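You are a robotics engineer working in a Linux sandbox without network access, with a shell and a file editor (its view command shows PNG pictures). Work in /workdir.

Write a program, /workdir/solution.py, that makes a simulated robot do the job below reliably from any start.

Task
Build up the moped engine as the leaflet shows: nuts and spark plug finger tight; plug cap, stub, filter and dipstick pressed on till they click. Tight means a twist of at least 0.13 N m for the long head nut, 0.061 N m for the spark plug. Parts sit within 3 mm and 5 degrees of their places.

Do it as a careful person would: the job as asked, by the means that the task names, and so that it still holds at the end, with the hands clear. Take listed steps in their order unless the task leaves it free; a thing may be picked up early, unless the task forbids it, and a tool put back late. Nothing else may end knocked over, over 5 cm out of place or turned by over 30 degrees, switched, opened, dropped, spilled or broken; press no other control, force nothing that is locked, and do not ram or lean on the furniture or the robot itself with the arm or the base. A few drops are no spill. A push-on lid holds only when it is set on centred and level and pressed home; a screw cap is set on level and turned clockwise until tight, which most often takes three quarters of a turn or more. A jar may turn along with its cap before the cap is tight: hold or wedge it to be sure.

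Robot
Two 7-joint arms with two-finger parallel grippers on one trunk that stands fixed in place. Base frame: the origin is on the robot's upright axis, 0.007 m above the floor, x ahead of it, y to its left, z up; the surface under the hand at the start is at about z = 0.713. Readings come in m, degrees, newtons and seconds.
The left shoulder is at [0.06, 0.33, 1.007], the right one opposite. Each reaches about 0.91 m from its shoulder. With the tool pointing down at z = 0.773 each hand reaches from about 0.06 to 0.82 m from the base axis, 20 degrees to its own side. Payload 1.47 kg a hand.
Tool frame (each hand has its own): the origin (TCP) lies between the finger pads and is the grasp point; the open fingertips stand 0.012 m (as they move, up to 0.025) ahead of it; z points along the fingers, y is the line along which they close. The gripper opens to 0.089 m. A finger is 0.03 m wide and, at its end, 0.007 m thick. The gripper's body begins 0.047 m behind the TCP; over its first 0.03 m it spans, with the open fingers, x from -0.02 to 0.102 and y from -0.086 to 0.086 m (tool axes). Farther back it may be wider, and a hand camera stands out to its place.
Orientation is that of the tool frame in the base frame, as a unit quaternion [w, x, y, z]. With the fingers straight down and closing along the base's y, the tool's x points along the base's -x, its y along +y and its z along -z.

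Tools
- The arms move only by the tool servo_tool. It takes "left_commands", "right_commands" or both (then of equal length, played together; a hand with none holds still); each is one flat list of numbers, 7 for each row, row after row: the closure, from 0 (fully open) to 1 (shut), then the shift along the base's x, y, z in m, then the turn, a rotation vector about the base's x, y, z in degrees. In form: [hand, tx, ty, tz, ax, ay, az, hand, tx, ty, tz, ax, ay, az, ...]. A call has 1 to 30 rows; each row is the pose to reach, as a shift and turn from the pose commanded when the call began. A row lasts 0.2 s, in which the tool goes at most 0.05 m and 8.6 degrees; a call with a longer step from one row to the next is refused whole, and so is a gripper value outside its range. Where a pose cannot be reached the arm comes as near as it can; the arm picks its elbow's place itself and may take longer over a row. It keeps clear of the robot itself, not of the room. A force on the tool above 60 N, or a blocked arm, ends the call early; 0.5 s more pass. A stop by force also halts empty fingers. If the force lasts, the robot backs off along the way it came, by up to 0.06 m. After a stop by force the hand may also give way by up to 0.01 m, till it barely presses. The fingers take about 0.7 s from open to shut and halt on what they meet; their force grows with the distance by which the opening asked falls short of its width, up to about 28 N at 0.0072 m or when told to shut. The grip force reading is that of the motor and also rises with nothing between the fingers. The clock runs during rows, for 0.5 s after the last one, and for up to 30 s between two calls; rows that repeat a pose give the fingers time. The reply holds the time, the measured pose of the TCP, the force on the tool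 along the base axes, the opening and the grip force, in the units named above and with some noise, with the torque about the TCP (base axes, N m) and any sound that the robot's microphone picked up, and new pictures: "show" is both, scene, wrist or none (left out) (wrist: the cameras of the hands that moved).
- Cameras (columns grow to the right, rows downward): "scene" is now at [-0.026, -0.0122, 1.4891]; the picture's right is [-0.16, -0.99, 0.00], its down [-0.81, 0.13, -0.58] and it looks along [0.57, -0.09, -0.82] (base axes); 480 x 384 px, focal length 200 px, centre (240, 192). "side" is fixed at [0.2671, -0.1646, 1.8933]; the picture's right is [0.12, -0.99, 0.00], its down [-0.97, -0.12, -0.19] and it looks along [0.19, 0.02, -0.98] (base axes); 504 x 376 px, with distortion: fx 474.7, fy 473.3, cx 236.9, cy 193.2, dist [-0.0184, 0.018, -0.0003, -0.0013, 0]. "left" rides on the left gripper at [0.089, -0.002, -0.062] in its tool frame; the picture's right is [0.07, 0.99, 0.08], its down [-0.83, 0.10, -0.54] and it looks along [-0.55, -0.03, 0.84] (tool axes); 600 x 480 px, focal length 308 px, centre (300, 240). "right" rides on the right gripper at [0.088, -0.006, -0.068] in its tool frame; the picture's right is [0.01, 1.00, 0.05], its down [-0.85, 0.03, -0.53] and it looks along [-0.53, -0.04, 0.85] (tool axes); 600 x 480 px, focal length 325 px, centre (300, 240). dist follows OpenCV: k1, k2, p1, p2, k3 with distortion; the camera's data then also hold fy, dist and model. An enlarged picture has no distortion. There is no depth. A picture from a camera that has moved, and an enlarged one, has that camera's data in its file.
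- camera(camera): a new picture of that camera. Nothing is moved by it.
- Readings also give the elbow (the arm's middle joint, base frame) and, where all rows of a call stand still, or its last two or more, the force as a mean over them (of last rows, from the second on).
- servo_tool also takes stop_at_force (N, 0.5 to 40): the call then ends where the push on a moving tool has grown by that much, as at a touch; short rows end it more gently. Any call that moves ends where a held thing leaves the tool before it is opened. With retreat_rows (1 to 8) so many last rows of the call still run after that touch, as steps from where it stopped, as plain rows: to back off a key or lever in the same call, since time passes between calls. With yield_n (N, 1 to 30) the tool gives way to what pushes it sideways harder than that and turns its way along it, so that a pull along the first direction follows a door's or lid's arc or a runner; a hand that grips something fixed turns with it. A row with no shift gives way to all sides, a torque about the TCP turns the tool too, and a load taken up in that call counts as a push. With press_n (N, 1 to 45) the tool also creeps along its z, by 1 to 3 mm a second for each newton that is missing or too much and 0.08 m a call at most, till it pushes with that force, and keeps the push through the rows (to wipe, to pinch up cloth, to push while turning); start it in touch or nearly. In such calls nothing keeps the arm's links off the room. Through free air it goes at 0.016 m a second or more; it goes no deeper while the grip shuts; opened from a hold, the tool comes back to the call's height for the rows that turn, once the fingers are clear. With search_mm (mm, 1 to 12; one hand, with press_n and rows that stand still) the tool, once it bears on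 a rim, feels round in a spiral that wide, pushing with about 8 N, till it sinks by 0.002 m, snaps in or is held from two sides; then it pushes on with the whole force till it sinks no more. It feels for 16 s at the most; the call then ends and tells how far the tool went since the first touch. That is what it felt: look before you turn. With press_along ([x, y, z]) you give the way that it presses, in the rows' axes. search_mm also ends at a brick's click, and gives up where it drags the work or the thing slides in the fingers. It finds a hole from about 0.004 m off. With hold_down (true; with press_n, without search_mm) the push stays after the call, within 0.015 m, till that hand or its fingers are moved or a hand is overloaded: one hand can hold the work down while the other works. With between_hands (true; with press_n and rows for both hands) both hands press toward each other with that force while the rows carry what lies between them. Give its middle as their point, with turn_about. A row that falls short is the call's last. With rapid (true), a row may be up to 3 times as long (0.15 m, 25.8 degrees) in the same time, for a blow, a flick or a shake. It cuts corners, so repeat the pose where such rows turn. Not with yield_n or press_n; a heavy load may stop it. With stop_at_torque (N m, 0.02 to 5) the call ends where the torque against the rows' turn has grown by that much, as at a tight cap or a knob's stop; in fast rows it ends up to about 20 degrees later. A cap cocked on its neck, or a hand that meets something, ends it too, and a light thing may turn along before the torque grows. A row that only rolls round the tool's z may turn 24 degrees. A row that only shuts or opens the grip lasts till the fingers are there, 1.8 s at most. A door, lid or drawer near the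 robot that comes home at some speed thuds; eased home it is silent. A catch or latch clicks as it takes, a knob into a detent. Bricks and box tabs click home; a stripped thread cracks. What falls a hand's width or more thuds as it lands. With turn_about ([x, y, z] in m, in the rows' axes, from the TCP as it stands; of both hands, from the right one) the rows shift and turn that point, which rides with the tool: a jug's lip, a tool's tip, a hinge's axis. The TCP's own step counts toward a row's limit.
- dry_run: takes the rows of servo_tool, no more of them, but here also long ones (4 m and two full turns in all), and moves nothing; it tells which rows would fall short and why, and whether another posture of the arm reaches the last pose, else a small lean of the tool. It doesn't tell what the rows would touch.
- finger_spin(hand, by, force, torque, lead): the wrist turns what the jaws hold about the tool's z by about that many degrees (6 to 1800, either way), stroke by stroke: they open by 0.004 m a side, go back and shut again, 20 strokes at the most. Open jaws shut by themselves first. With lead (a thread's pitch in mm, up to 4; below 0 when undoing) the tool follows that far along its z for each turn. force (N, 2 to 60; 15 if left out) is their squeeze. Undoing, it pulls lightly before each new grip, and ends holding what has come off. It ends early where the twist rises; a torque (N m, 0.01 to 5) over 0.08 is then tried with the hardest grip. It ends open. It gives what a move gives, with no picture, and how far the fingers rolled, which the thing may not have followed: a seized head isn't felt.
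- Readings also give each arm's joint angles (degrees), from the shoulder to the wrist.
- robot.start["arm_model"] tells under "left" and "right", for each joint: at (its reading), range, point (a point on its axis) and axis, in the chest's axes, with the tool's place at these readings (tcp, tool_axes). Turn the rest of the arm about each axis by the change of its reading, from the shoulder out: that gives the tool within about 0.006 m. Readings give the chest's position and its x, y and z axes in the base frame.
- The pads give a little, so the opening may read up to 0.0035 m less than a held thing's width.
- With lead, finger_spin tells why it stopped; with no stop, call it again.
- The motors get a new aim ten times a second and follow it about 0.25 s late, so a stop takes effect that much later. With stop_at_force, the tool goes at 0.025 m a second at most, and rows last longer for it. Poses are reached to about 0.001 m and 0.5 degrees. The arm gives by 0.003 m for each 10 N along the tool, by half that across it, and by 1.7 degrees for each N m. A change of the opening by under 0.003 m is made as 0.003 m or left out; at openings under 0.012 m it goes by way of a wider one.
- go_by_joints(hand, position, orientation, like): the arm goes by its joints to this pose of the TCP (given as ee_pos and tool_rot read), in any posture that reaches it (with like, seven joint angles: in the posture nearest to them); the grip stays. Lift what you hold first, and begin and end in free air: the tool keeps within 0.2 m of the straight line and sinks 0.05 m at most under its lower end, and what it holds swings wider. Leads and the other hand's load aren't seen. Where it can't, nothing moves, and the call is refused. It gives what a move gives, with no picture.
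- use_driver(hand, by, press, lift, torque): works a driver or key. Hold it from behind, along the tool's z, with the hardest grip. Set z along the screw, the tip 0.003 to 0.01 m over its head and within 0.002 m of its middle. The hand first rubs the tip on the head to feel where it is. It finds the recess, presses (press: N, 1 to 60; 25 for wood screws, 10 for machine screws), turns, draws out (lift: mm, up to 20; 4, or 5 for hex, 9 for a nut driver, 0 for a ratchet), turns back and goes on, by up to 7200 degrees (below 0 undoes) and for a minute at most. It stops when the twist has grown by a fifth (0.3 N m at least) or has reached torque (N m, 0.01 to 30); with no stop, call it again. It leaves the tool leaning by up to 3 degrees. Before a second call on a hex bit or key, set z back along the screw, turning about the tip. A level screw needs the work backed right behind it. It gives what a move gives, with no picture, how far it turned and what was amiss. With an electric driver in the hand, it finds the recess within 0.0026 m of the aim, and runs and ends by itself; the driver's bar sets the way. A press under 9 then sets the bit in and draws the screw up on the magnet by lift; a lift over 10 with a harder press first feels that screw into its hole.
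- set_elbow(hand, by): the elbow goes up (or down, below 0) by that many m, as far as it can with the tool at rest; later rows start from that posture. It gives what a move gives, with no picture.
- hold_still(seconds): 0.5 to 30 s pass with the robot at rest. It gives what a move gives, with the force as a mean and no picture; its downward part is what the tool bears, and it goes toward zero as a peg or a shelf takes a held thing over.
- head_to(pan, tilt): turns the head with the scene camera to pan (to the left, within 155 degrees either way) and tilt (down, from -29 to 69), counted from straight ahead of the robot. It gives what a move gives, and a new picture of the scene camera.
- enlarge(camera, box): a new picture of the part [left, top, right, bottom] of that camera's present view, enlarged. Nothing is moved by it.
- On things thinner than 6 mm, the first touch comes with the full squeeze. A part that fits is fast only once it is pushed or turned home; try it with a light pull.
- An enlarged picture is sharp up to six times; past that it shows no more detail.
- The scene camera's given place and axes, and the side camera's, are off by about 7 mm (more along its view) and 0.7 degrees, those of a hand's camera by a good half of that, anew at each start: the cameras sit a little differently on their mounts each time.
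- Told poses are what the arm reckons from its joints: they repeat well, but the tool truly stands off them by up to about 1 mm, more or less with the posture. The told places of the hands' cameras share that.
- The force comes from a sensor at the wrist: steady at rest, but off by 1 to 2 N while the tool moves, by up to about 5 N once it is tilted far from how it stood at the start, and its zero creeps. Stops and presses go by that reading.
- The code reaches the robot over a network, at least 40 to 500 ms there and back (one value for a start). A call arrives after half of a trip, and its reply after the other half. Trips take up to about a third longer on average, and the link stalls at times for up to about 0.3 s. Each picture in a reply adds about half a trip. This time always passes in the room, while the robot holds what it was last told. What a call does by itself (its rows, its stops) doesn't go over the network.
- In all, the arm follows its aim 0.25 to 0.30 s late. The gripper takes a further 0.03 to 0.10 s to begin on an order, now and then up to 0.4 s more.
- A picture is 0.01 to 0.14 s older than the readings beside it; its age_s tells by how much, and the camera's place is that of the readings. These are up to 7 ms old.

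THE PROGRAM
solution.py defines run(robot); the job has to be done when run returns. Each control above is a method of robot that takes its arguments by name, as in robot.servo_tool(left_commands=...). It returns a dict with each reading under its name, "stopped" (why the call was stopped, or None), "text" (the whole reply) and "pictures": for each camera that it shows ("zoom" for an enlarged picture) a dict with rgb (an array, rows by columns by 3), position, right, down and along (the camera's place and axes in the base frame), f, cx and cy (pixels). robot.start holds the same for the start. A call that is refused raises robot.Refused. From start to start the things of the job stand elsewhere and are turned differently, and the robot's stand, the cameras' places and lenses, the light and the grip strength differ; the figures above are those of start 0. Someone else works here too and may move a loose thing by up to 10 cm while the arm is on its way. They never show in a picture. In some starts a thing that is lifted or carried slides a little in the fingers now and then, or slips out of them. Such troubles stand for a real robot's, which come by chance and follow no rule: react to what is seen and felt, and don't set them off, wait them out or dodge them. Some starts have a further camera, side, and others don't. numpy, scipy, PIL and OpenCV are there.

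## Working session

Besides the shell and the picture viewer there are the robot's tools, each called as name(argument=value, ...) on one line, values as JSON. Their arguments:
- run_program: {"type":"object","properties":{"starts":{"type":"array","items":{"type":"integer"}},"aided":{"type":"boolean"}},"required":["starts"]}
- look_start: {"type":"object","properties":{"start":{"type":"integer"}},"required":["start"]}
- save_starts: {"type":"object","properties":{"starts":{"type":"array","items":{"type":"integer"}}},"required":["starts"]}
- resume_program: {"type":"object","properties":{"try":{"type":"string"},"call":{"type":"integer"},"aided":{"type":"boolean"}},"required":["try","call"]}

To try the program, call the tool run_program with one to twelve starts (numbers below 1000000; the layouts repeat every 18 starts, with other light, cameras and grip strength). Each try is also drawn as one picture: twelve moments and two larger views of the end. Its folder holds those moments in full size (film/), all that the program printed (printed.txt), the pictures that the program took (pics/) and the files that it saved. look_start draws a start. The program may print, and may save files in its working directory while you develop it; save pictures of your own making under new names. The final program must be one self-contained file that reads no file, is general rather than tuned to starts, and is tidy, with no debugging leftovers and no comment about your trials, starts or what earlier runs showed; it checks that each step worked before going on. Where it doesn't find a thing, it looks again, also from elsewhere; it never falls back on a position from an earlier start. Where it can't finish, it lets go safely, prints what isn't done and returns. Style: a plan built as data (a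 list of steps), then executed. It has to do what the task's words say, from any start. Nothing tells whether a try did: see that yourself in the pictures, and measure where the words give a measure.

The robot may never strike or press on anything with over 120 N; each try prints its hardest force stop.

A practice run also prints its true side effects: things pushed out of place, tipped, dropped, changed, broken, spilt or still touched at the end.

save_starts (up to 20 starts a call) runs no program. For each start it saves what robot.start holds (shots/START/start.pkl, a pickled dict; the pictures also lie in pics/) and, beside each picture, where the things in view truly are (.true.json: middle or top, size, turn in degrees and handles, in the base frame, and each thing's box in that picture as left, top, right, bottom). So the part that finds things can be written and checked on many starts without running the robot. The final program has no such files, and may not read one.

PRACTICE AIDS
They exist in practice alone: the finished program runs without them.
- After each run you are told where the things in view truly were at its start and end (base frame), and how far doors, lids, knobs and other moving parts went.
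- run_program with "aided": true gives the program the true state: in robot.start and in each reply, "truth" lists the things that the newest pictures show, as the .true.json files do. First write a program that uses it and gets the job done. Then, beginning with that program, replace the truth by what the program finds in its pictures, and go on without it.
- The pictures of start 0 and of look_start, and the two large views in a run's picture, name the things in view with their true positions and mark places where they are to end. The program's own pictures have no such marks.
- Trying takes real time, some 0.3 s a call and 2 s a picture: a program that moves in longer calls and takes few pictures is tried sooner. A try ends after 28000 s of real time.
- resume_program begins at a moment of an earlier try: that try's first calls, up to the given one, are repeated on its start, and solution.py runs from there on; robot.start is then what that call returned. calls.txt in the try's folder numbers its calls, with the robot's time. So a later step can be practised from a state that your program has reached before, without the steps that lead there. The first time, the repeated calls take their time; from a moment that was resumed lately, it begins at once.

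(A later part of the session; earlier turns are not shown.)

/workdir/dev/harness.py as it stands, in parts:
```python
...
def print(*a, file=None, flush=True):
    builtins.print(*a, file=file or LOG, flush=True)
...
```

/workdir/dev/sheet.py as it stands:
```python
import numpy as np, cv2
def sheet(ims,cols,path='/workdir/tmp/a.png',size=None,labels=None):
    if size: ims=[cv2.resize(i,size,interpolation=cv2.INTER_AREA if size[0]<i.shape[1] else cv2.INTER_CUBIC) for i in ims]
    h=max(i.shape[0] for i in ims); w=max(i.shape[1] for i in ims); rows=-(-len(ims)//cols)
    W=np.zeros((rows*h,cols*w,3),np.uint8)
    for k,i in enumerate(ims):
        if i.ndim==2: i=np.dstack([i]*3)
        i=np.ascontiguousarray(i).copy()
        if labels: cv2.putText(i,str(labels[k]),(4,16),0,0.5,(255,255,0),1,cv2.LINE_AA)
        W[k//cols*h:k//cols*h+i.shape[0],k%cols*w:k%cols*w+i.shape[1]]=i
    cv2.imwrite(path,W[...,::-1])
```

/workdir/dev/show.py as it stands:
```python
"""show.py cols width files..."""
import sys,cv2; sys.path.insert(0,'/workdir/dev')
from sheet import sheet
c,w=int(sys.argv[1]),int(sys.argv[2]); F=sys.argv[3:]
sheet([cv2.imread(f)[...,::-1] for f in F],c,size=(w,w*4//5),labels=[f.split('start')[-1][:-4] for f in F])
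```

```bash
cd /workdir && cat src/50_bench.py; sed -n 62,130p src/40_parts.py
```

```text
# ---------------------------------------------------------------- finding things on the bench

SHOULDER, REACH = (0.06, 0.33), 0.81


def best(fits):
    return max(fits, key=lambda fit: fit.score)


def clearest(views, points, screens, count):
    """The views that show most of the points, and largest."""
    shares = [v.sees(points, screens).mean() ** 2 / v.pixel_size(points.mean(0)) for v in views]
    return [views[k] for k in np.argsort(shares)[::-1][:count] if shares[k] > 0]


def tinted(tones, hue, width=24):
    """Where tones are of that hue (degrees), or without colour if there is none."""
    chroma = tones[..., 1] + 1j * tones[..., 2]
    if hue is None:
        return abs(chroma) < 0.2
    return (abs(chroma) > 0.14) & (abs(np.angle(chroma / np.exp(1j * np.radians(hue)), deg=True)) < width)


def footprint(corners):
    """A filter that answers best to a patch which has just the corners' outline."""
    half = int(abs(corners[:, :2]).max()) + 10
    patch = np.zeros((2 * half + 1,) * 2, np.float32)
    cv2.fillConvexPoly(patch, cv2.convexHull((corners[:, :2] + half).round().astype(np.int32)), 1)
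    return (cv2.GaussianBlur(patch, (0, 0), 1.2) - 0.5 * cv2.GaussianBlur(patch, (0, 0), 5)) / patch.sum()


class Bench:
    """The table and what is known to stand on it."""

    def __init__(self):
        self.table = self.walls = self.engine = self.surveyed = self.leaflet = self.size = None
        self.parts, self.mounted, self.unexplored, self.shapes, self.sightings = [], [], [], {}, {}
        self.stand, self.racks, self.clicked = Thing(Shape(**STAND, size=MM), np.eye(4)), [], False

    def find_table(self, overview, views=()):
        """Finds the table, which has a wall at its back and one at its left: roughly, or finely with hand views."""
        top = Shape(**TABLE, size=MM)
        poses = [shift(0.62, 0, self.height if views else 0.72) @ turn(Z, yaw) for yaw in np.arange(-18, 19, 1.5)]
        fit = search(top, poses, grid(0.28, 0.01), [overview], 8 * MM, count=200)[0]
        fit = refine(top, fit.pose, [overview], (20, 20, 0 if views else 8, 0, 0, 3), 25 * MM, self.things(), count=900)
        if views:
            poses = [fit.pose @ turn(Z, by) for by in np.arange(-3, 3.1, 0.3)]
            fit = search(top, poses, grid(0.04, 0.003), views, 2.5 * MM, self.things(), 300)[0]
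            fit = refine(top, fit.pose, views, (5, 5, 0, 0, 0, 1), 5 * MM, self.things(), count=900)
        self.table_score = fit.score  #D
        if fit.score < 0.2:
            raise Trouble("the table is not in view")
        self.table, self.walls = Thing(top, fit.pose), Thing(Shape(**WALLS, size=MM), fit.pose)

    def keep_above(self, height):
        """Has the hands stay that far (mm) above the table, on which unknown things stand."""
        self.unexplored = [Thing(Shape(bulk=[block(700, 1200, 0, height)], size=MM), self.table.pose)]

    @property
    def height(self):
        return self.table.pose[2, 3]

    def things(self, *but):
        return [t for t in (self.engine, self.leaflet, *self.parts) if t and t not in but]

    @property
    def fixtures(self):
        """The things that nobody moves and that cannot have been mistaken."""
        return [self.engine, self.leaflet, *self.mounted]

    def all_of(self, kind):
        return [part for part in self.parts if part.kind is kind]

    def crowding(self, group, but=()):
        """For each of the balls, the share of its room that something takes: 0 if none, from 1 on in touch."""
        flat = group.reshape(-1, 5)
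        reach, gaps = flat[:, 3] + flat[:, 4], flat[:, 4].copy()
        for thing in filter(None, [self.table, self.walls, self.stand, *self.unexplored, *self.things(*but)]):
            near = np.flatnonzero(norm(flat[:, :3] - thing.middle, axis=1) < thing.shape.radius + reach)
            gaps[near] = np.minimum(gaps[near], thing.distance(flat[near, :3]) - flat[near, 3])
        return (1 - gaps / flat[:, 4]).reshape(group.shape[:-1])

    def cells(self, step):
        """A grid over the table's top."""
        x, y, _ = self.table.shape.corners.max(0)
        return apply(self.table.pose, np.mgrid[-x:x:step, -y:y:step, :1][..., 0].transpose(1, 2, 0))

    def free_places(self, part, rest):
        """Poses in which the part rests as in the given one, turned all ways, on bare spots of the table."""
        spots = self.cells(0.06)[2:-3, 3:-1].reshape(-1, 3)
        room = np.min([thing.distance(spots) for thing in self.things(part) + self.racks], 0) - part.shape.radius
        merit = np.minimum(room, 0.06) - 0.1 * norm(spots[:, :2] - (0.45, 0), axis=1)
        return np.array([shift(spot) @ turn(Z, yaw) @ resting(part.shape, rest)
                         for spot in spots[np.argsort(-merit)[:14]] for yaw in range(0, 360, 30)])

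    def lanes(self, part):
        """Ways to drag a flat part till one end juts over the front or the right edge, and how cramped they are."""
        table, start = self.table, np.r_[part.middle[:2], self.height]
        bends = apply(inv(table.pose), self.cells(0.03)[2:-3, 2:-3].reshape(-1, 3))
        bends, sides = np.tile(bends, (2, 1)), np.repeat([0, 1], len(bends))
        ends = np.where(np.eye(3)[sides], table.shape.corners.min(0) + 9 * MM, bends)
        corners = apply(table.pose, np.stack([bends, ends]))
        spots = np.r_[np.linspace(start, corners[0], 20), np.linspace(*corners, 20)]
        room = np.min([thing.distance(spots.reshape(-1, 3) + 5 * MM * Z) for thing in self.things(part)], 0)
        cramp = 1 + (np.maximum(part.shape.radius + 8 * MM - room, 0) / (3 * MM)) ** 2
        costs = np.sum(cramp.reshape(40, -1)[1:] * norm(np.diff(spots, axis=0), axis=2), 0)
        order = np.argsort(costs)
        distinct = order[np.sort(np.unique(ends[order] // 0.06, axis=0, return_index=True)[1])[:12]]
        lanes, yaw = [], heading(part.pose[:, 0])
        for k in distinct:
            by = (heading(table.pose[:, sides[k]]) - yaw + 90) % 180 - 90
            lanes.append([shift(spots[n, k]) @ turn(Z, yaw + by * min(n / 30, 1)) for n in (0, 10, 20, 30, 39)])
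        return np.array(lanes), costs[distinct]

    def ground(self, view):
        """The tones that the bare table has in a view."""
        if view.ground is None:
            cells = self.cells(0.015).reshape(-1, 3)
            bare = view.project(cells[view.sees(cells, [self.engine, self.leaflet])])
            view.ground = np.median(tones_of(sample(view.smooth, bare) if len(bare) > 9 else view.smooth[0]), 0)
        return view.ground

    def tones(self, view, colours):
        return tones_of(colours) - self.ground(view)

    def find_engine(self, views, spots):
        """Finds the engine, and by it the table's height and the size of the kit."""
        levels = self.height + np.arange(-30, 30) * MM
        over = spots[:, 2] - levels[:, None]
        level = levels[np.argmax(np.sum(abs(over) < 2.5 * MM, 1) - np.sum(abs(over + 15 * MM) < 11 * MM, 1))]
        found = []
        for size, tile in itertools.product((0.965, 1.03), grid(0.16, 0.16)):
            centre = np.r_[apply(self.table.pose, tile)[:2], level]
            poses = [shift(centre) @ turn(Z, heading(self.table.pose[:, 0]) + yaw) for yaw in range(-110, -69, 5)]
            near = clearest(views, centre + grid(0.1, 0.05) + 0.08 * Z, (), 4)
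            if near:
                found.append((search(Shape(**ENGINE, size=size * MM), poses, grid(0.08, 0.005), near, 2.5 * MM,
                                     count=150)[0], size))
        fits = []
        for fit, size in sorted(found, key=lambda f: -f[0].score)[:3]:
            near = clearest(views, apply(fit.pose, Shape(**ENGINE, size=MM).corners[::9]), (), 8)
            for reach in (6 * MM, 4 * MM, 2.5 * MM):
                fit = refine(Shape(**ENGINE, size=size * MM), fit.pose, near, (5, 5, 4, 0, 0, 3), reach, growth=0.03,
                             count=600)
                size *= fit.growth
            fits.append(fit._replace(growth=size))
        fit = best(fits)
        if fit.score < 0.35:
            raise Trouble("the engine is not in view")
        self.size, self.surveyed = fit.growth * MM, fit.pose
        self.engine = Thing(Shape(**ENGINE, size=self.size), fit.pose)
        self.table.pose = shift(Z * (fit.pose[2, 3] - self.height)) @ self.table.pose

    def lift(self, by):
        for thing in (self.table, self.engine, self.leaflet):
            thing.pose = raised(thing.pose, by)
        self.surveyed = self.engine.pose

    def height_error(self, views):
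        """How much higher than it is the engine appears in these views."""
        engine = self.engine
        near = clearest(views, apply(engine.pose, engine.shape.corners[::9]), (), 8)
        return (refine(engine.shape, engine.pose, near, (3, 3, 3, 0, 0, 1), 4 * MM, count=600).pose - engine.pose)[2, 3]

    def find_leaflet(self, overview, views):
        plain = [overview.without_print(0.03)] + [view.without_print(0.08) for view in views]
        poses = [shift(0.78, 0, self.height) @ turn(Z, yaw) for yaw in range(-20, 21, 2)]
        fits = []
        for size in np.arange(0.9, 1.12, 0.04) * MM:
            shape = Shape(**LEAFLET, size=size)
            fit = search(shape, poses, grid(0.3, 0.01), plain[:1], 7 * MM, count=200)[0]
            near = plain[:1] + clearest(plain[1:], apply(fit.pose, grid(0.22, 0.02, [Y])), [self.engine], 6)
            fit = search(shape, [fit.pose @ turn(Z, yaw) for yaw in range(-4, 5, 2)], grid(0.05, 0.004), near, 4 * MM,
                         [self.engine], 200)[0]
            fit = refine(shape, fit.pose, near, (15, 15, 0, 0, 1, 3), 12 * MM, [self.engine], growth=0.02)
            fits.append(fit._replace(growth=size * fit.growth))
        self.leaflet = Thing(Shape(**LEAFLET, size=best(fits).growth), best(fits).pose)

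    def shape(self, kind):
        if kind.name not in self.shapes:
            self.shapes[kind.name] = Shape(**kind.drawing, size=self.size)
        return self.shapes[kind.name]

    def mosaic(self, views, cells, screens):
        """The mean of the tones that the views show at the cells, leaving out the screens."""
        total, weights = 0, 0.1
        for view in views:
            free = cv2.distanceTransform(np.pad(1 - view.cover(view.screens + screens), 1), cv2.DIST_L2, 3)
            weight = view.flatten((free[1:-1, 1:-1] - 2).clip(0, 15) / 15, cells)
            weight *= (cells - view.eye) @ view.camera[:3, 2] > 0
            total += view.flatten(self.tones(view, view.smooth), cells) * weight[..., None]
            weights += weight
        return total / weights[..., None]

    def hints(self, kind, rest, views, screens):
        """Places that suggest such a thing, the best first: by its ring if it stands, else as a patch."""
        shape, step = self.shape(kind), 1.5 * MM
        ringed = kind.ring and rest[2, 2] > 0.999
        cells = self.cells(step) + Z * apply(rest, self.size * kind.ring[1] * Z if ringed else shape.middle)
        tones = self.mosaic(views, cells, screens)
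        if ringed:
            v, u = np.mgrid[-20:21, -20:21]
            ring = np.exp(-(np.hypot(u, v) - self.size * kind.ring[0] / step) ** 2 + 2j * np.arctan2(v, u))
            field = edge_field(tones, 0.06) / abs(ring).sum()
            lure = cv2.filter2D(field[..., 0], -1, ring.real) + cv2.filter2D(field[..., 1], -1, ring.imag)
        else:
            lure = tinted(tones, kind.hue).astype(np.float32)
            if kind.hue is None:
                brush = cv2.getStructuringElement(cv2.MORPH_ELLIPSE, (15, 15))
                light, dark = (cv2.morphologyEx(sign * tones[..., 0], cv2.MORPH_TOPHAT, brush) for sign in (1, -1))
                lure = np.maximum(light, 0.5 * dark) * (0.3 + 0.7 * lure)
            stamps = [footprint(apply(turn(Z, yaw) @ rest, shape.corners) / step) for yaw in range(0, 180, 12)]
            lure = np.max([cv2.filter2D(np.pad(lure[4:-4, 4:-4], 4), -1, stamp) for stamp in stamps], 0)
        for thing in screens:
            margin = 12 * MM if thing is self.leaflet else 3 * MM
            near = norm(cells - thing.middle, axis=2) < thing.shape.radius + margin
            lure[near] *= thing.distance(cells[near]) > margin
        peaks = (lure == ndimage.maximum_filter(lure, int(min(1.6 * shape.radius, 0.05) / step))) & (lure > 0.01)
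        peaks &= np.hypot(cells[..., 0] - SHOULDER[0], abs(cells[..., 1]) - SHOULDER[1]) < REACH
        peaks[-16:] = peaks[:, -16:] = False
        return cells[peaks][np.argsort(-lure[peaks])]

    def by_colour(self, kind, fit, views, screens):
        """The fit, marked down if little of the thing's face has the colour that it should have."""
        face = apply(fit.pose, self.size * disc(*kind.face, 12))
        tones = np.vstack([self.tones(v, sample(v.smooth, v.project(face[v.sees(face, screens)]))) for v in views])
        lit = tones[:, 0] + 0.6 * norm(tones[:, 1:], axis=1) > -0.4
        return fit._replace(score=fit.score * min(1, 2 * np.sum(lit & tinted(tones, kind.hue)) / max(len(tones), 1)))

    def recognise(self, kind, place, views, rests, reach, screens, slack):
        """The best fit of such a thing within reach of a place, resting in one of these ways and turned any way."""
        shape, fits = self.shape(kind), []
        step = np.clip(shape.radius / 25, 1.2 * MM, 2.4 * MM)
        for rest in rests:
            yaws = np.arange(0, 360 if abs(rest[2, 2]) < 0.999 else kind.period + 1e-3, min(0.3 / shape.radius, 12))
            poses = [shift(*place[:2], self.height) @ turn(Z, yaw) @ rest for yaw in yaws]
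            fits += search(shape, poses, grid(reach, step), views[:4], 0.7 * step, screens, 70)[:4]
        fits = [refine(shape, fit.pose, views, slack, 2 * step, screens, count=120)
                for fit in sorted(fits, key=lambda fit: -fit.score)[:3 + len(rests)]]
        return best(self.by_colour(kind, fit, views, screens) for fit in fits)

    def find(self, kind, views, count, known):
        """Fits of things of that kind, apart from the known things, the likeliest first."""
        shape, fits = self.shape(kind), []
        for tilt, support in kind.rests:
            if sum(fit.score > 0.4 for fit in fits) >= count:
                break
            rest = resting(shape, turn(Y, tilt), support * MM)
            reach = 4 * MM if kind.ring and not tilt else min(shape.radius / 2, 25 * MM)
            taken = [thing for thing in known if not (support and thing.is_rack)]
            for place in self.hints(kind, rest, views, taken)[:2 * count + 6]:
                near = clearest(views, place + grid(shape.radius, shape.radius), known, 6)
                if near:
                    fit = self.recognise(kind, place, near, [rest], reach, known, (3, 3, 1, 0, 0, 8))
                    fit.pose[2, 3] = self.height + rest[2, 3]
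                    if not any(map(Thing(shape, fit.pose, kind).lies_in, known)):
                        fits.append(fit)
        apart = []
        for fit in sorted(fits, key=lambda fit: -fit.score):
            if all(shape.distance(apply(inv(other.pose) @ fit.pose, [shape.middle]))[0] > 4 * MM for other in apart):
                apart.append(fit)
        return apart

    def find_kit(self, views):
        """Finds the things on the table: the washers by the board that they are on, the gasket rest by its load."""
        self.parts = []
        for kind, count in KIT:
            if kind is WASHER:
                poses = [board.pose @ shift(np.multiply((*peg, PEG_TOP), self.size))
                         for board in self.all_of(PEG_BOARD) for peg in PEGS]
            elif kind is GASKET_REST:
                load = [part.middle[:2] for part in self.parts if part.is_flat and part.bottom > self.height + 0.01]
                poses = [shift(*(a + b) / 2, self.height) @ turn(Z, heading(a - b) + 90)
                         for a, b in itertools.combinations(load, 2)]
            else:
                poses = [fit.pose for fit in self.find(kind, views, count, self.things())[:count] if fit.score > 0.24]
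            self.parts += [Thing(self.shape(kind), T, kind) for T in poses]
        self.racks = [part for part in self.parts if part.is_rack]

    def confirm(self, part):
        """Takes in a part that was seen from close by, and forgets the loose things that were thought to be there."""
        others = [other for other in self.parts if other is not part]
        self.parts = [part] + [other for other in others if other in self.mounted or not part.lies_in(other)]

    def sight_engine(self, view, hand):
        """Corrects the place of the engine, with all that is on it, to where that hand last saw it from above."""
        drawing = {key: list(group) for key, group in ENGINE.items()}
        for part in self.mounted:
            inside = inv(self.engine.pose) @ part.pose
            for key, group in part.kind.drawing.items():
                drawing[key] += [apply(inside, solid * self.size) / self.size for solid in group]
        shape, screens = Shape(**drawing, size=self.size), self.things(self.engine, *self.mounted)
        sight = view.rays(view.size[None] / 2)[0]
        axes = Rotation.align_vectors(sight, Z)[0].as_matrix()
        fit = search(shape, [self.surveyed], grid(4 * MM, 0.5 * MM, axes.T[:2]), [view], 0.5 * MM, screens, 2000)[0]
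        fit = refine(shape, fit.pose, [view], (1, 1, 0.3, 0, 0, 0), MM, screens, axes, count=4000)
        note("engine", Thing(shape, self.surveyed), fit, [view], screens=screens)  #D
        if fit.score > 0.3 and angle(sight, -Z) < 68:
            self.sightings[hand] = fit.pose
        change = self.sightings.get(hand, self.surveyed) @ inv(self.engine.pose)
        for thing in (self.engine, *self.mounted):
            thing.pose = change @ thing.pose


    solids=[block(40, 193, 0, 6), *(block(32, 8, 6, RIB_TOP, at=(0, y)) for y in (-80, -27, 27, 80))]))

# What is on the bench, and how many of each; the plainer to see, the earlier it is looked for.
KIT = [(BARREL, 1), (BASE_GASKET, 1), (HEAD_GASKET, 1), (GASKET_REST, 1), (HEAD, 1), (FILTER, 1), (PEG_BOARD, 1),
       (WASHER, 4), (DRILLED_BLOCK, 1), (CUBE, 1), (CAP, 1), (DIPSTICK, 1), (PLUG, 1), (STUB, 1), (NUT, 4)]

LEAFLET = dict(solids=[apply(turn(Y, 25), block(3, 420, 0, 310))], bulk=[block(190, 420, 0, 3, at=(95, 0))])
TABLE = dict(bulk=[block(700, 1200, -30, 0)], marks=[slab(700, 1200, 0)])
WALLS = dict(bulk=[block(3000, 1000, -1000, 2000, at=(0, 1095)), block(1000, 3000, -1000, 2000, at=(845, 0))])
STAND = dict(bulk=[block(400, 960, 0, 745, at=(-40, 0)), lathe((35, 0), (35, 1550), at=(-60, 0)),
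                   *(lathe((62, 700), (62, 900), at=(60, y)) for y in (-330, 330))])


class Thing:
    """Something in the room: its shape and where it was last seen. A part has a kind, too."""

    def __init__(self, shape, at, kind=None):
        self.shape, self.pose, self.kind = shape, at, kind

    @property
    def middle(self):
        return apply(self.pose, self.shape.middle)

    @property
    def top(self):
        return apply(self.pose, self.shape.corners)[:, 2].max()

    @property
    def bottom(self):
        return apply(self.pose, self.shape.corners)[:, 2].min()

    @property
    def tilt(self):
        return angle(self.pose[:3, 2], Z)

    @property
    def is_flat(self):
        return self.shape.middle[2] < MM

    @property
    def is_rack(self):
        return self.kind and not self.kind.ring

    def distance(self, points):
        return self.shape.distance(apply(inv(self.pose), points))

    def lies_in(self, other):
        """Whether its upper end is within the other thing, so that they cannot both be there."""
        return other.distance(apply(self.pose, [0.85 * self.shape.corners[:, 2].max() * Z]))[0] < 2 * MM

    def hides(self, points, eye, margin):
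        back = inv(self.pose)
        return self.shape.hides(apply(back, points), apply(back, eye), margin)


def resting(shape, turned, level=0):
    """The pose of a shape that rests, so turned, at that level with its middle over the origin."""
    T = pose(turned[:3, :3]) @ shift(-shape.middle)
    return raised(T, level - Thing(shape, T).bottom)
```

```bash
cd /workdir && P=runs/040_start109/pics; Q=runs/040_start111/pics; ls $Q | grep zoom.png | head -20 | tr '\n' ' '; sed -n 95,120p runs/040_start111/calls.txt | tr '\n' ';'; python dev/show.py 3 500 $P/185_zoom.png $P/191_zoom.png $P/205_zoom.png $P/211_zoom.png $P/224_zoom.png $P/230_zoom.png $P/241_zoom.png $P/245_zoom.png $P/254_left.png
```

```text
069_zoom.png 075_zoom.png 090_zoom.png 091_zoom.png 096_zoom.png 120_zoom.png 127_zoom.png 130_zoom.png 141_zoom.png 145_zoom.png 160_zoom.png 163_zoom.png 212_zoom.png 216_zoom.png 229_zoom.png 232_zoom.png 236_zoom.png 239_zoom.png 242_zoom.png 245_zoom.png 95 222.4 s enlarge;96 225.7 s go_by_joints;97 227.9 s go_by_joints;98 230.1 s go_by_joints;99 233.1 s go_by_joints;100 234.2 s servo_tool;101 234.4 s enlarge;102 236.1 s servo_tool;103 238.3 s go_by_joints;104 238.5 s enlarge;105 240.5 s servo_tool;106 242.4 s servo_tool;107 243.6 s servo_tool;108 244.7 s servo_tool;109 246.8 s servo_tool;110 248.5 s go_by_joints;111 249.7 s hold_still;112 251.1 s go_by_joints;113 252.2 s servo_tool;114 252.4 s enlarge;115 254.5 s go_by_joints;116 256.2 s servo_tool;117 256.4 s enlarge;118 259.0 s go_by_joints;119 261.7 s go_by_joints;120 262.8 s servo_tool;
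```

View /workdir/tmp/a.png

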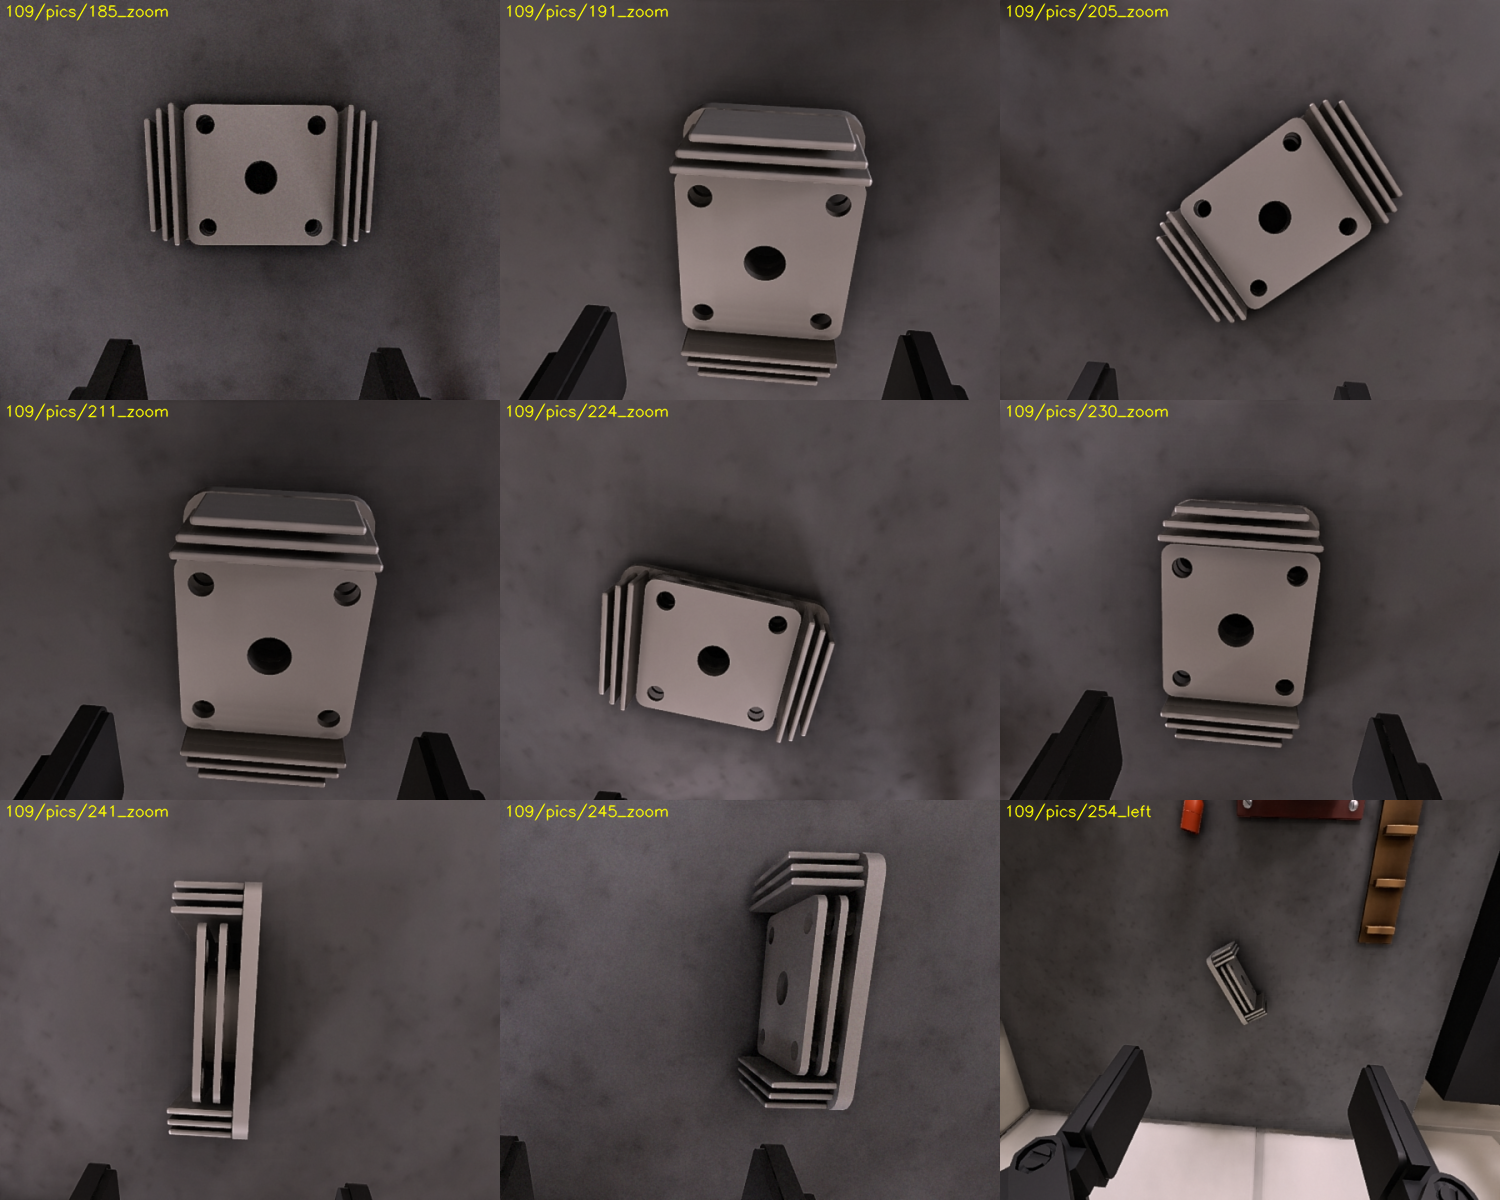

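```bash
cd /workdir && cat > solution.py <<'E'
import numpy as np
def show(tag, r):
    print(tag, r["stopped"], np.round(r["left_ee_pos"], 4), np.round(r["left_tool_rot"], 3), "F", r["left_wrist_force"], "T", r["left_torque"], "gap", r["left_finger_gap"], "grip", r["left_grasp_force"], r.get("heard"))
def run(robot):
    r = robot.start
    r.setdefault("stopped", None)
    show("start", r)
    robot.camera(camera="left")
    c = 1 - (r["left_finger_gap"] - 0.011) / 0.0887
    for dz, n in ((0.005, 2), (0.025, 6), (0.03, 6), (0.03, 6), (0.05, 6), (0.05, 3), (0.05, 2)):
        rows = [[c, 0, 0, dz * (k + 1) / n, 0, 0, 0] for k in range(n)] + [[c, 0, 0, dz, 0, 0, 0]] * 3
        r = robot.servo_tool(left_commands=np.ravel(rows).tolist(), show="wrist")
        show(f"up {dz}", r)
E
Q=runs/040_start111/pics; python dev/show.py 3 500 $Q/120_zoom.png $Q/127_zoom.png $Q/130_zoom.png $Q/141_zoom.png $Q/145_zoom.png $Q/160_zoom.png
```

```text
(no output)
```

View /workdir/tmp/a.png

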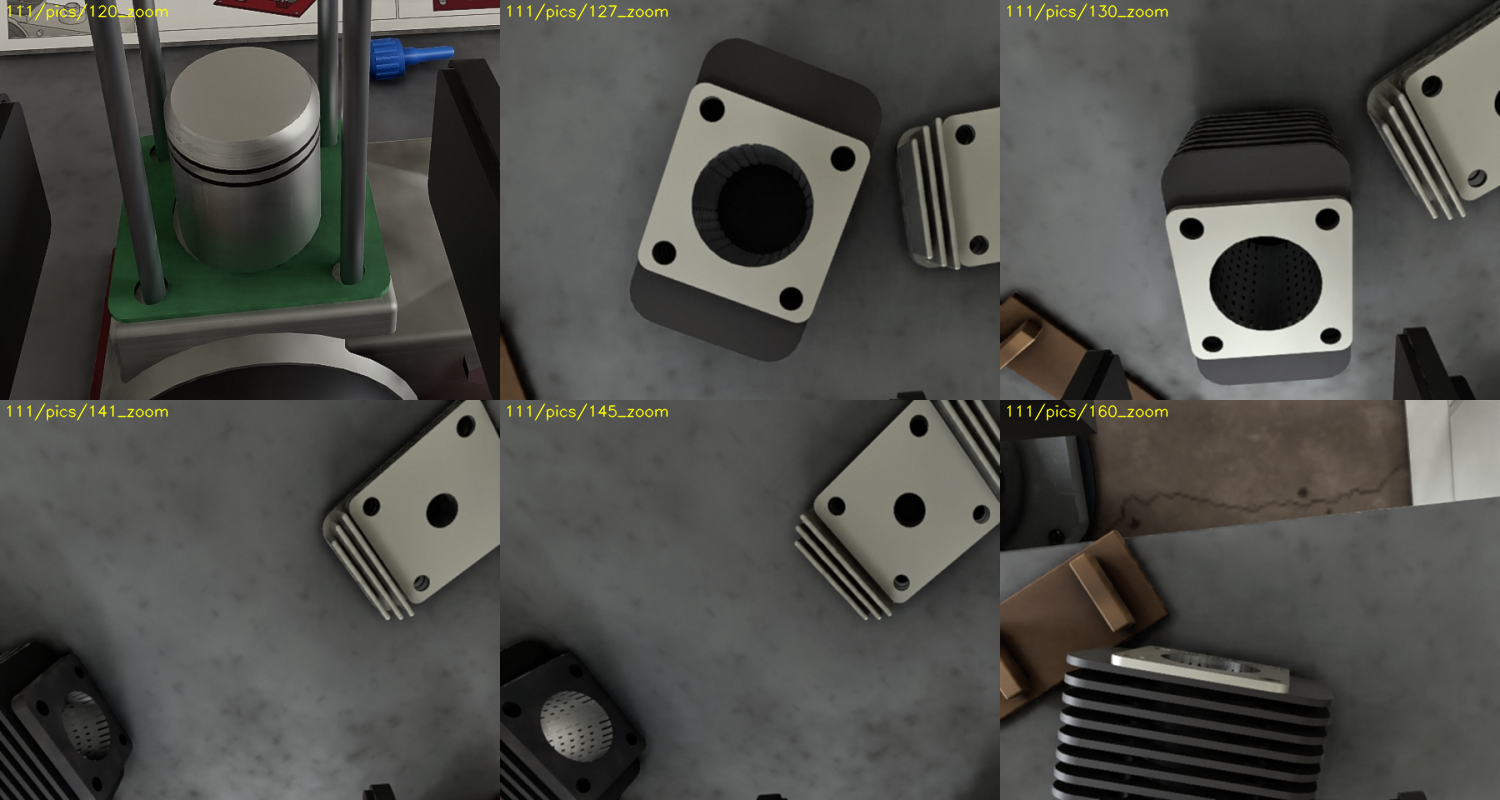

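resume_program(try="040_start109", call=165)

```text
start 109: the program ran to its end; ended at 357 s after 8 calls; force stops 0; side effects: none; picture: runs/041_start109/film.png
truly, at the start (base frame, m): base gasket middle [0.307, 0.076, 0.733], turned 108.0 degrees; finned cylinder barrel middle [0.43, 0.151, 0.749], turned -53.0 degrees; copper head gasket middle [0.307, 0.188, 0.733], turned 70.0 degrees; cylinder head middle [0.513, 0.287, 0.732], turned 152.0 degrees; thick washer middle [0.271, -0.205, 0.734], turned -57.0 degrees; thick washer middle [0.275, -0.253, 0.734], turned 84.0 degrees; thick washer middle [0.278, -0.3, 0.734], turned -103.0 degrees; thick washer middle [0.282, -0.348, 0.734], turned -70.0 degrees; long head nut middle [0.561, -0.231, 0.722], turned 142.0 degrees; long head nut middle [0.314, -0.019, 0.722], turned 25.0 degrees; long head nut middle [0.605, -0.21, 0.722], turned 96.0 degrees; long head nut middle [0.537, -0.176, 0.722], turned -124.0 degrees; spark plug middle [0.574, -0.01, 0.724], turned 72.0 degrees; spark plug cap middle [0.55, 0.094, 0.726], turned -102.0 degrees; intake stub middle [0.244, -0.037, 0.73], turned 101.0 degrees; air filter middle [0.581, -0.101, 0.739], turned 18.0 degrees
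truly, at the end (base frame, m): base gasket middle [0.428, 0.034, 0.82], turned 91.0 degrees; finned cylinder barrel middle [0.428, 0.034, 0.855], turned -89.0 degrees; copper head gasket middle [0.428, 0.034, 0.891], turned 91.0 degrees; cylinder head middle [0.502, 0.282, 0.732], turned 145.0 degrees; thick washer middle [0.271, -0.205, 0.734], turned -57.0 degrees; thick washer middle [0.275, -0.253, 0.734], turned 84.0 degrees; thick washer middle [0.278, -0.3, 0.734], turned -103.0 degrees; thick washer middle [0.282, -0.348, 0.734], turned -70.0 degrees; long head nut middle [0.561, -0.231, 0.722], turned 142.0 degrees; long head nut middle [0.314, -0.019, 0.722], turned 25.0 degrees; long head nut middle [0.605, -0.21, 0.722], turned 96.0 degrees; long head nut middle [0.537, -0.176, 0.722], turned -124.0 degrees; spark plug middle [0.574, -0.01, 0.724], turned 72.0 degrees; spark plug cap middle [0.55, 0.094, 0.726], turned -102.0 degrees; intake stub middle [0.244, -0.037, 0.73], turned 101.0 degrees; air filter middle [0.581, -0.101, 0.739], turned 18.0 degrees
start None [0.5128 0.2876 0.7426] [ 0.     0.97  -0.241  0.002] F [-0.3, -0.2, 2.1] T [0.08, 0.15, 0.03] gap 0.0623 grip 27.7 None
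up 0.005 None [0.5134 0.287  0.7475] [ 0.     0.97  -0.241  0.001] F [0.8, -0.1, -1.7] T [0.03, 0.12, -0.01] gap 0.0623 grip 27.9 None
up 0.025 None [0.5127 0.287  0.773 ] [ 0.     0.97  -0.241  0.001] F [0.4, 0.1, -1.9] T [0.0, 0.06, 0.0] gap 0.0623 grip 27.7 None
up 0.03 None [0.5131 0.2875 0.8027] [ 0.     0.97  -0.241  0.001] F [0.3, 0.1, -1.7] T [-0.01, 0.05, 0.01] gap 0.0623 grip 28.3 None
up 0.03 stopped in row 8 (left hand): the held thing left the tool; the commanded pose is now the measured one [0.5128 0.2872 0.8328] [ 0.     0.97  -0.241  0.002] F [0.8, -0.1, 0.4] T [0.03, 0.12, 0.0] gap 0.0509 grip 0.2 None
up 0.05 None [0.5133 0.2873 0.8832] [ 0.     0.97  -0.241  0.002] F [0.4, -0.3, 0.5] T [0.04, 0.06, 0.0] gap 0.0509 grip 0.0 None
up 0.05 None [0.5132 0.2876 0.9329] [ 0.     0.97  -0.241  0.002] F [0.8, -0.1, 0.6] T [0.02, 0.1, 0.0] gap 0.0509 grip 0.2 None
up 0.05 None [0.5131 0.2874 0.9827] [ 0.     0.97  -0.241  0.002] F [0.5, 0.3, 0.6] T [-0.03, 0.09, 0.01] gap 0.0509 grip 0.1 None
```

```bash
cd /workdir && P=runs/041_start109/pics; ls $P | grep png | tr '\n' ' '; python dev/show.py 3 500 $(ls $P/*left.png | tail -8 | head -6)
```

```text
198_left.png 199_left.png 200_left.png 201_left.png 202_left.png 203_left.png 205_left.png 206_left.png 
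```

View /workdir/tmp/a.png

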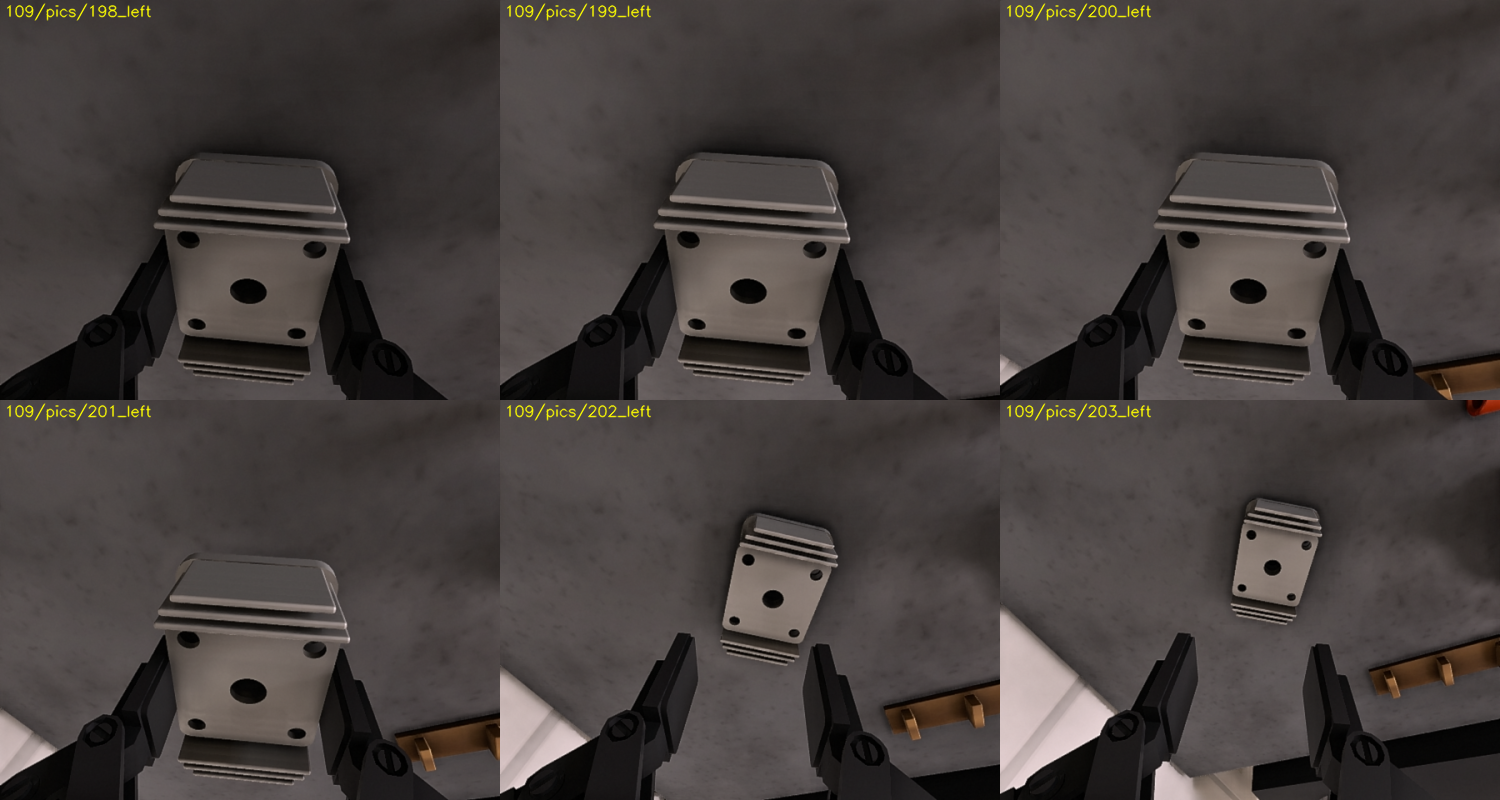

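```bash
cd /workdir && P=runs/040_start117/pics; grep -n finger_spin runs/040_start117/calls.txt | tail -3; ls $P | grep zoom.png | sort -n | tail -75 | tr '\n' ' '; python dev/show.py 6 300 $(ls $P | grep zoom.png | sort -n | tail -68 | head -36 | sed "s|^|$P/|")
```

```text
492:492 1553.0 s finger_spin
526:526 1686.6 s finger_spin
527:527 1709.3 s finger_spin
504_zoom.png 507_zoom.png 515_zoom.png 521_zoom.png 530_zoom.png 531_zoom.png 535_zoom.png 541_zoom.png 551_zoom.png 555_zoom.png 559_zoom.png 568_zoom.png 569_zoom.png 573_zoom.png 579_zoom.png 587_zoom.png 591_zoom.png 594_zoom.png 601_zoom.png 605_zoom.png 611_zoom.png 615_zoom.png 625_zoom.png 626_zoom.png 630_zoom.png 636_zoom.png 647_zoom.png 655_zoom.png 667_zoom.png 678_zoom.png 686_zoom.png 697_zoom.png 708_zoom.png 717_zoom.png 728_zoom.png 739_zoom.png 742_zoom.png 745_zoom.png 748_zoom.png 755_zoom.png 756_zoom.png 760_zoom.png 766_zoom.png 777_zoom.png 780_zoom.png 791_zoom.png 794_zoom.png 805_zoom.png 814_zoom.png 824_zoom.png 828_zoom.png 831_zoom.png 839_zoom.png 840_zoom.png 844_zoom.png 849_zoom.png 857_zoom.png 860_zoom.png 864_zoom.png 870_zoom.png 873_zoom.png 879_zoom.png 886_zoom.png 896_zoom.png 897_zoom.png 901_zoom.png 907_zoom.png 914_zoom.png 917_zoom.png 920_zoom.png 928_zoom.png 929_zoom.png 933_zoom.png 938_zoom.png 946_zoom.png 
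```

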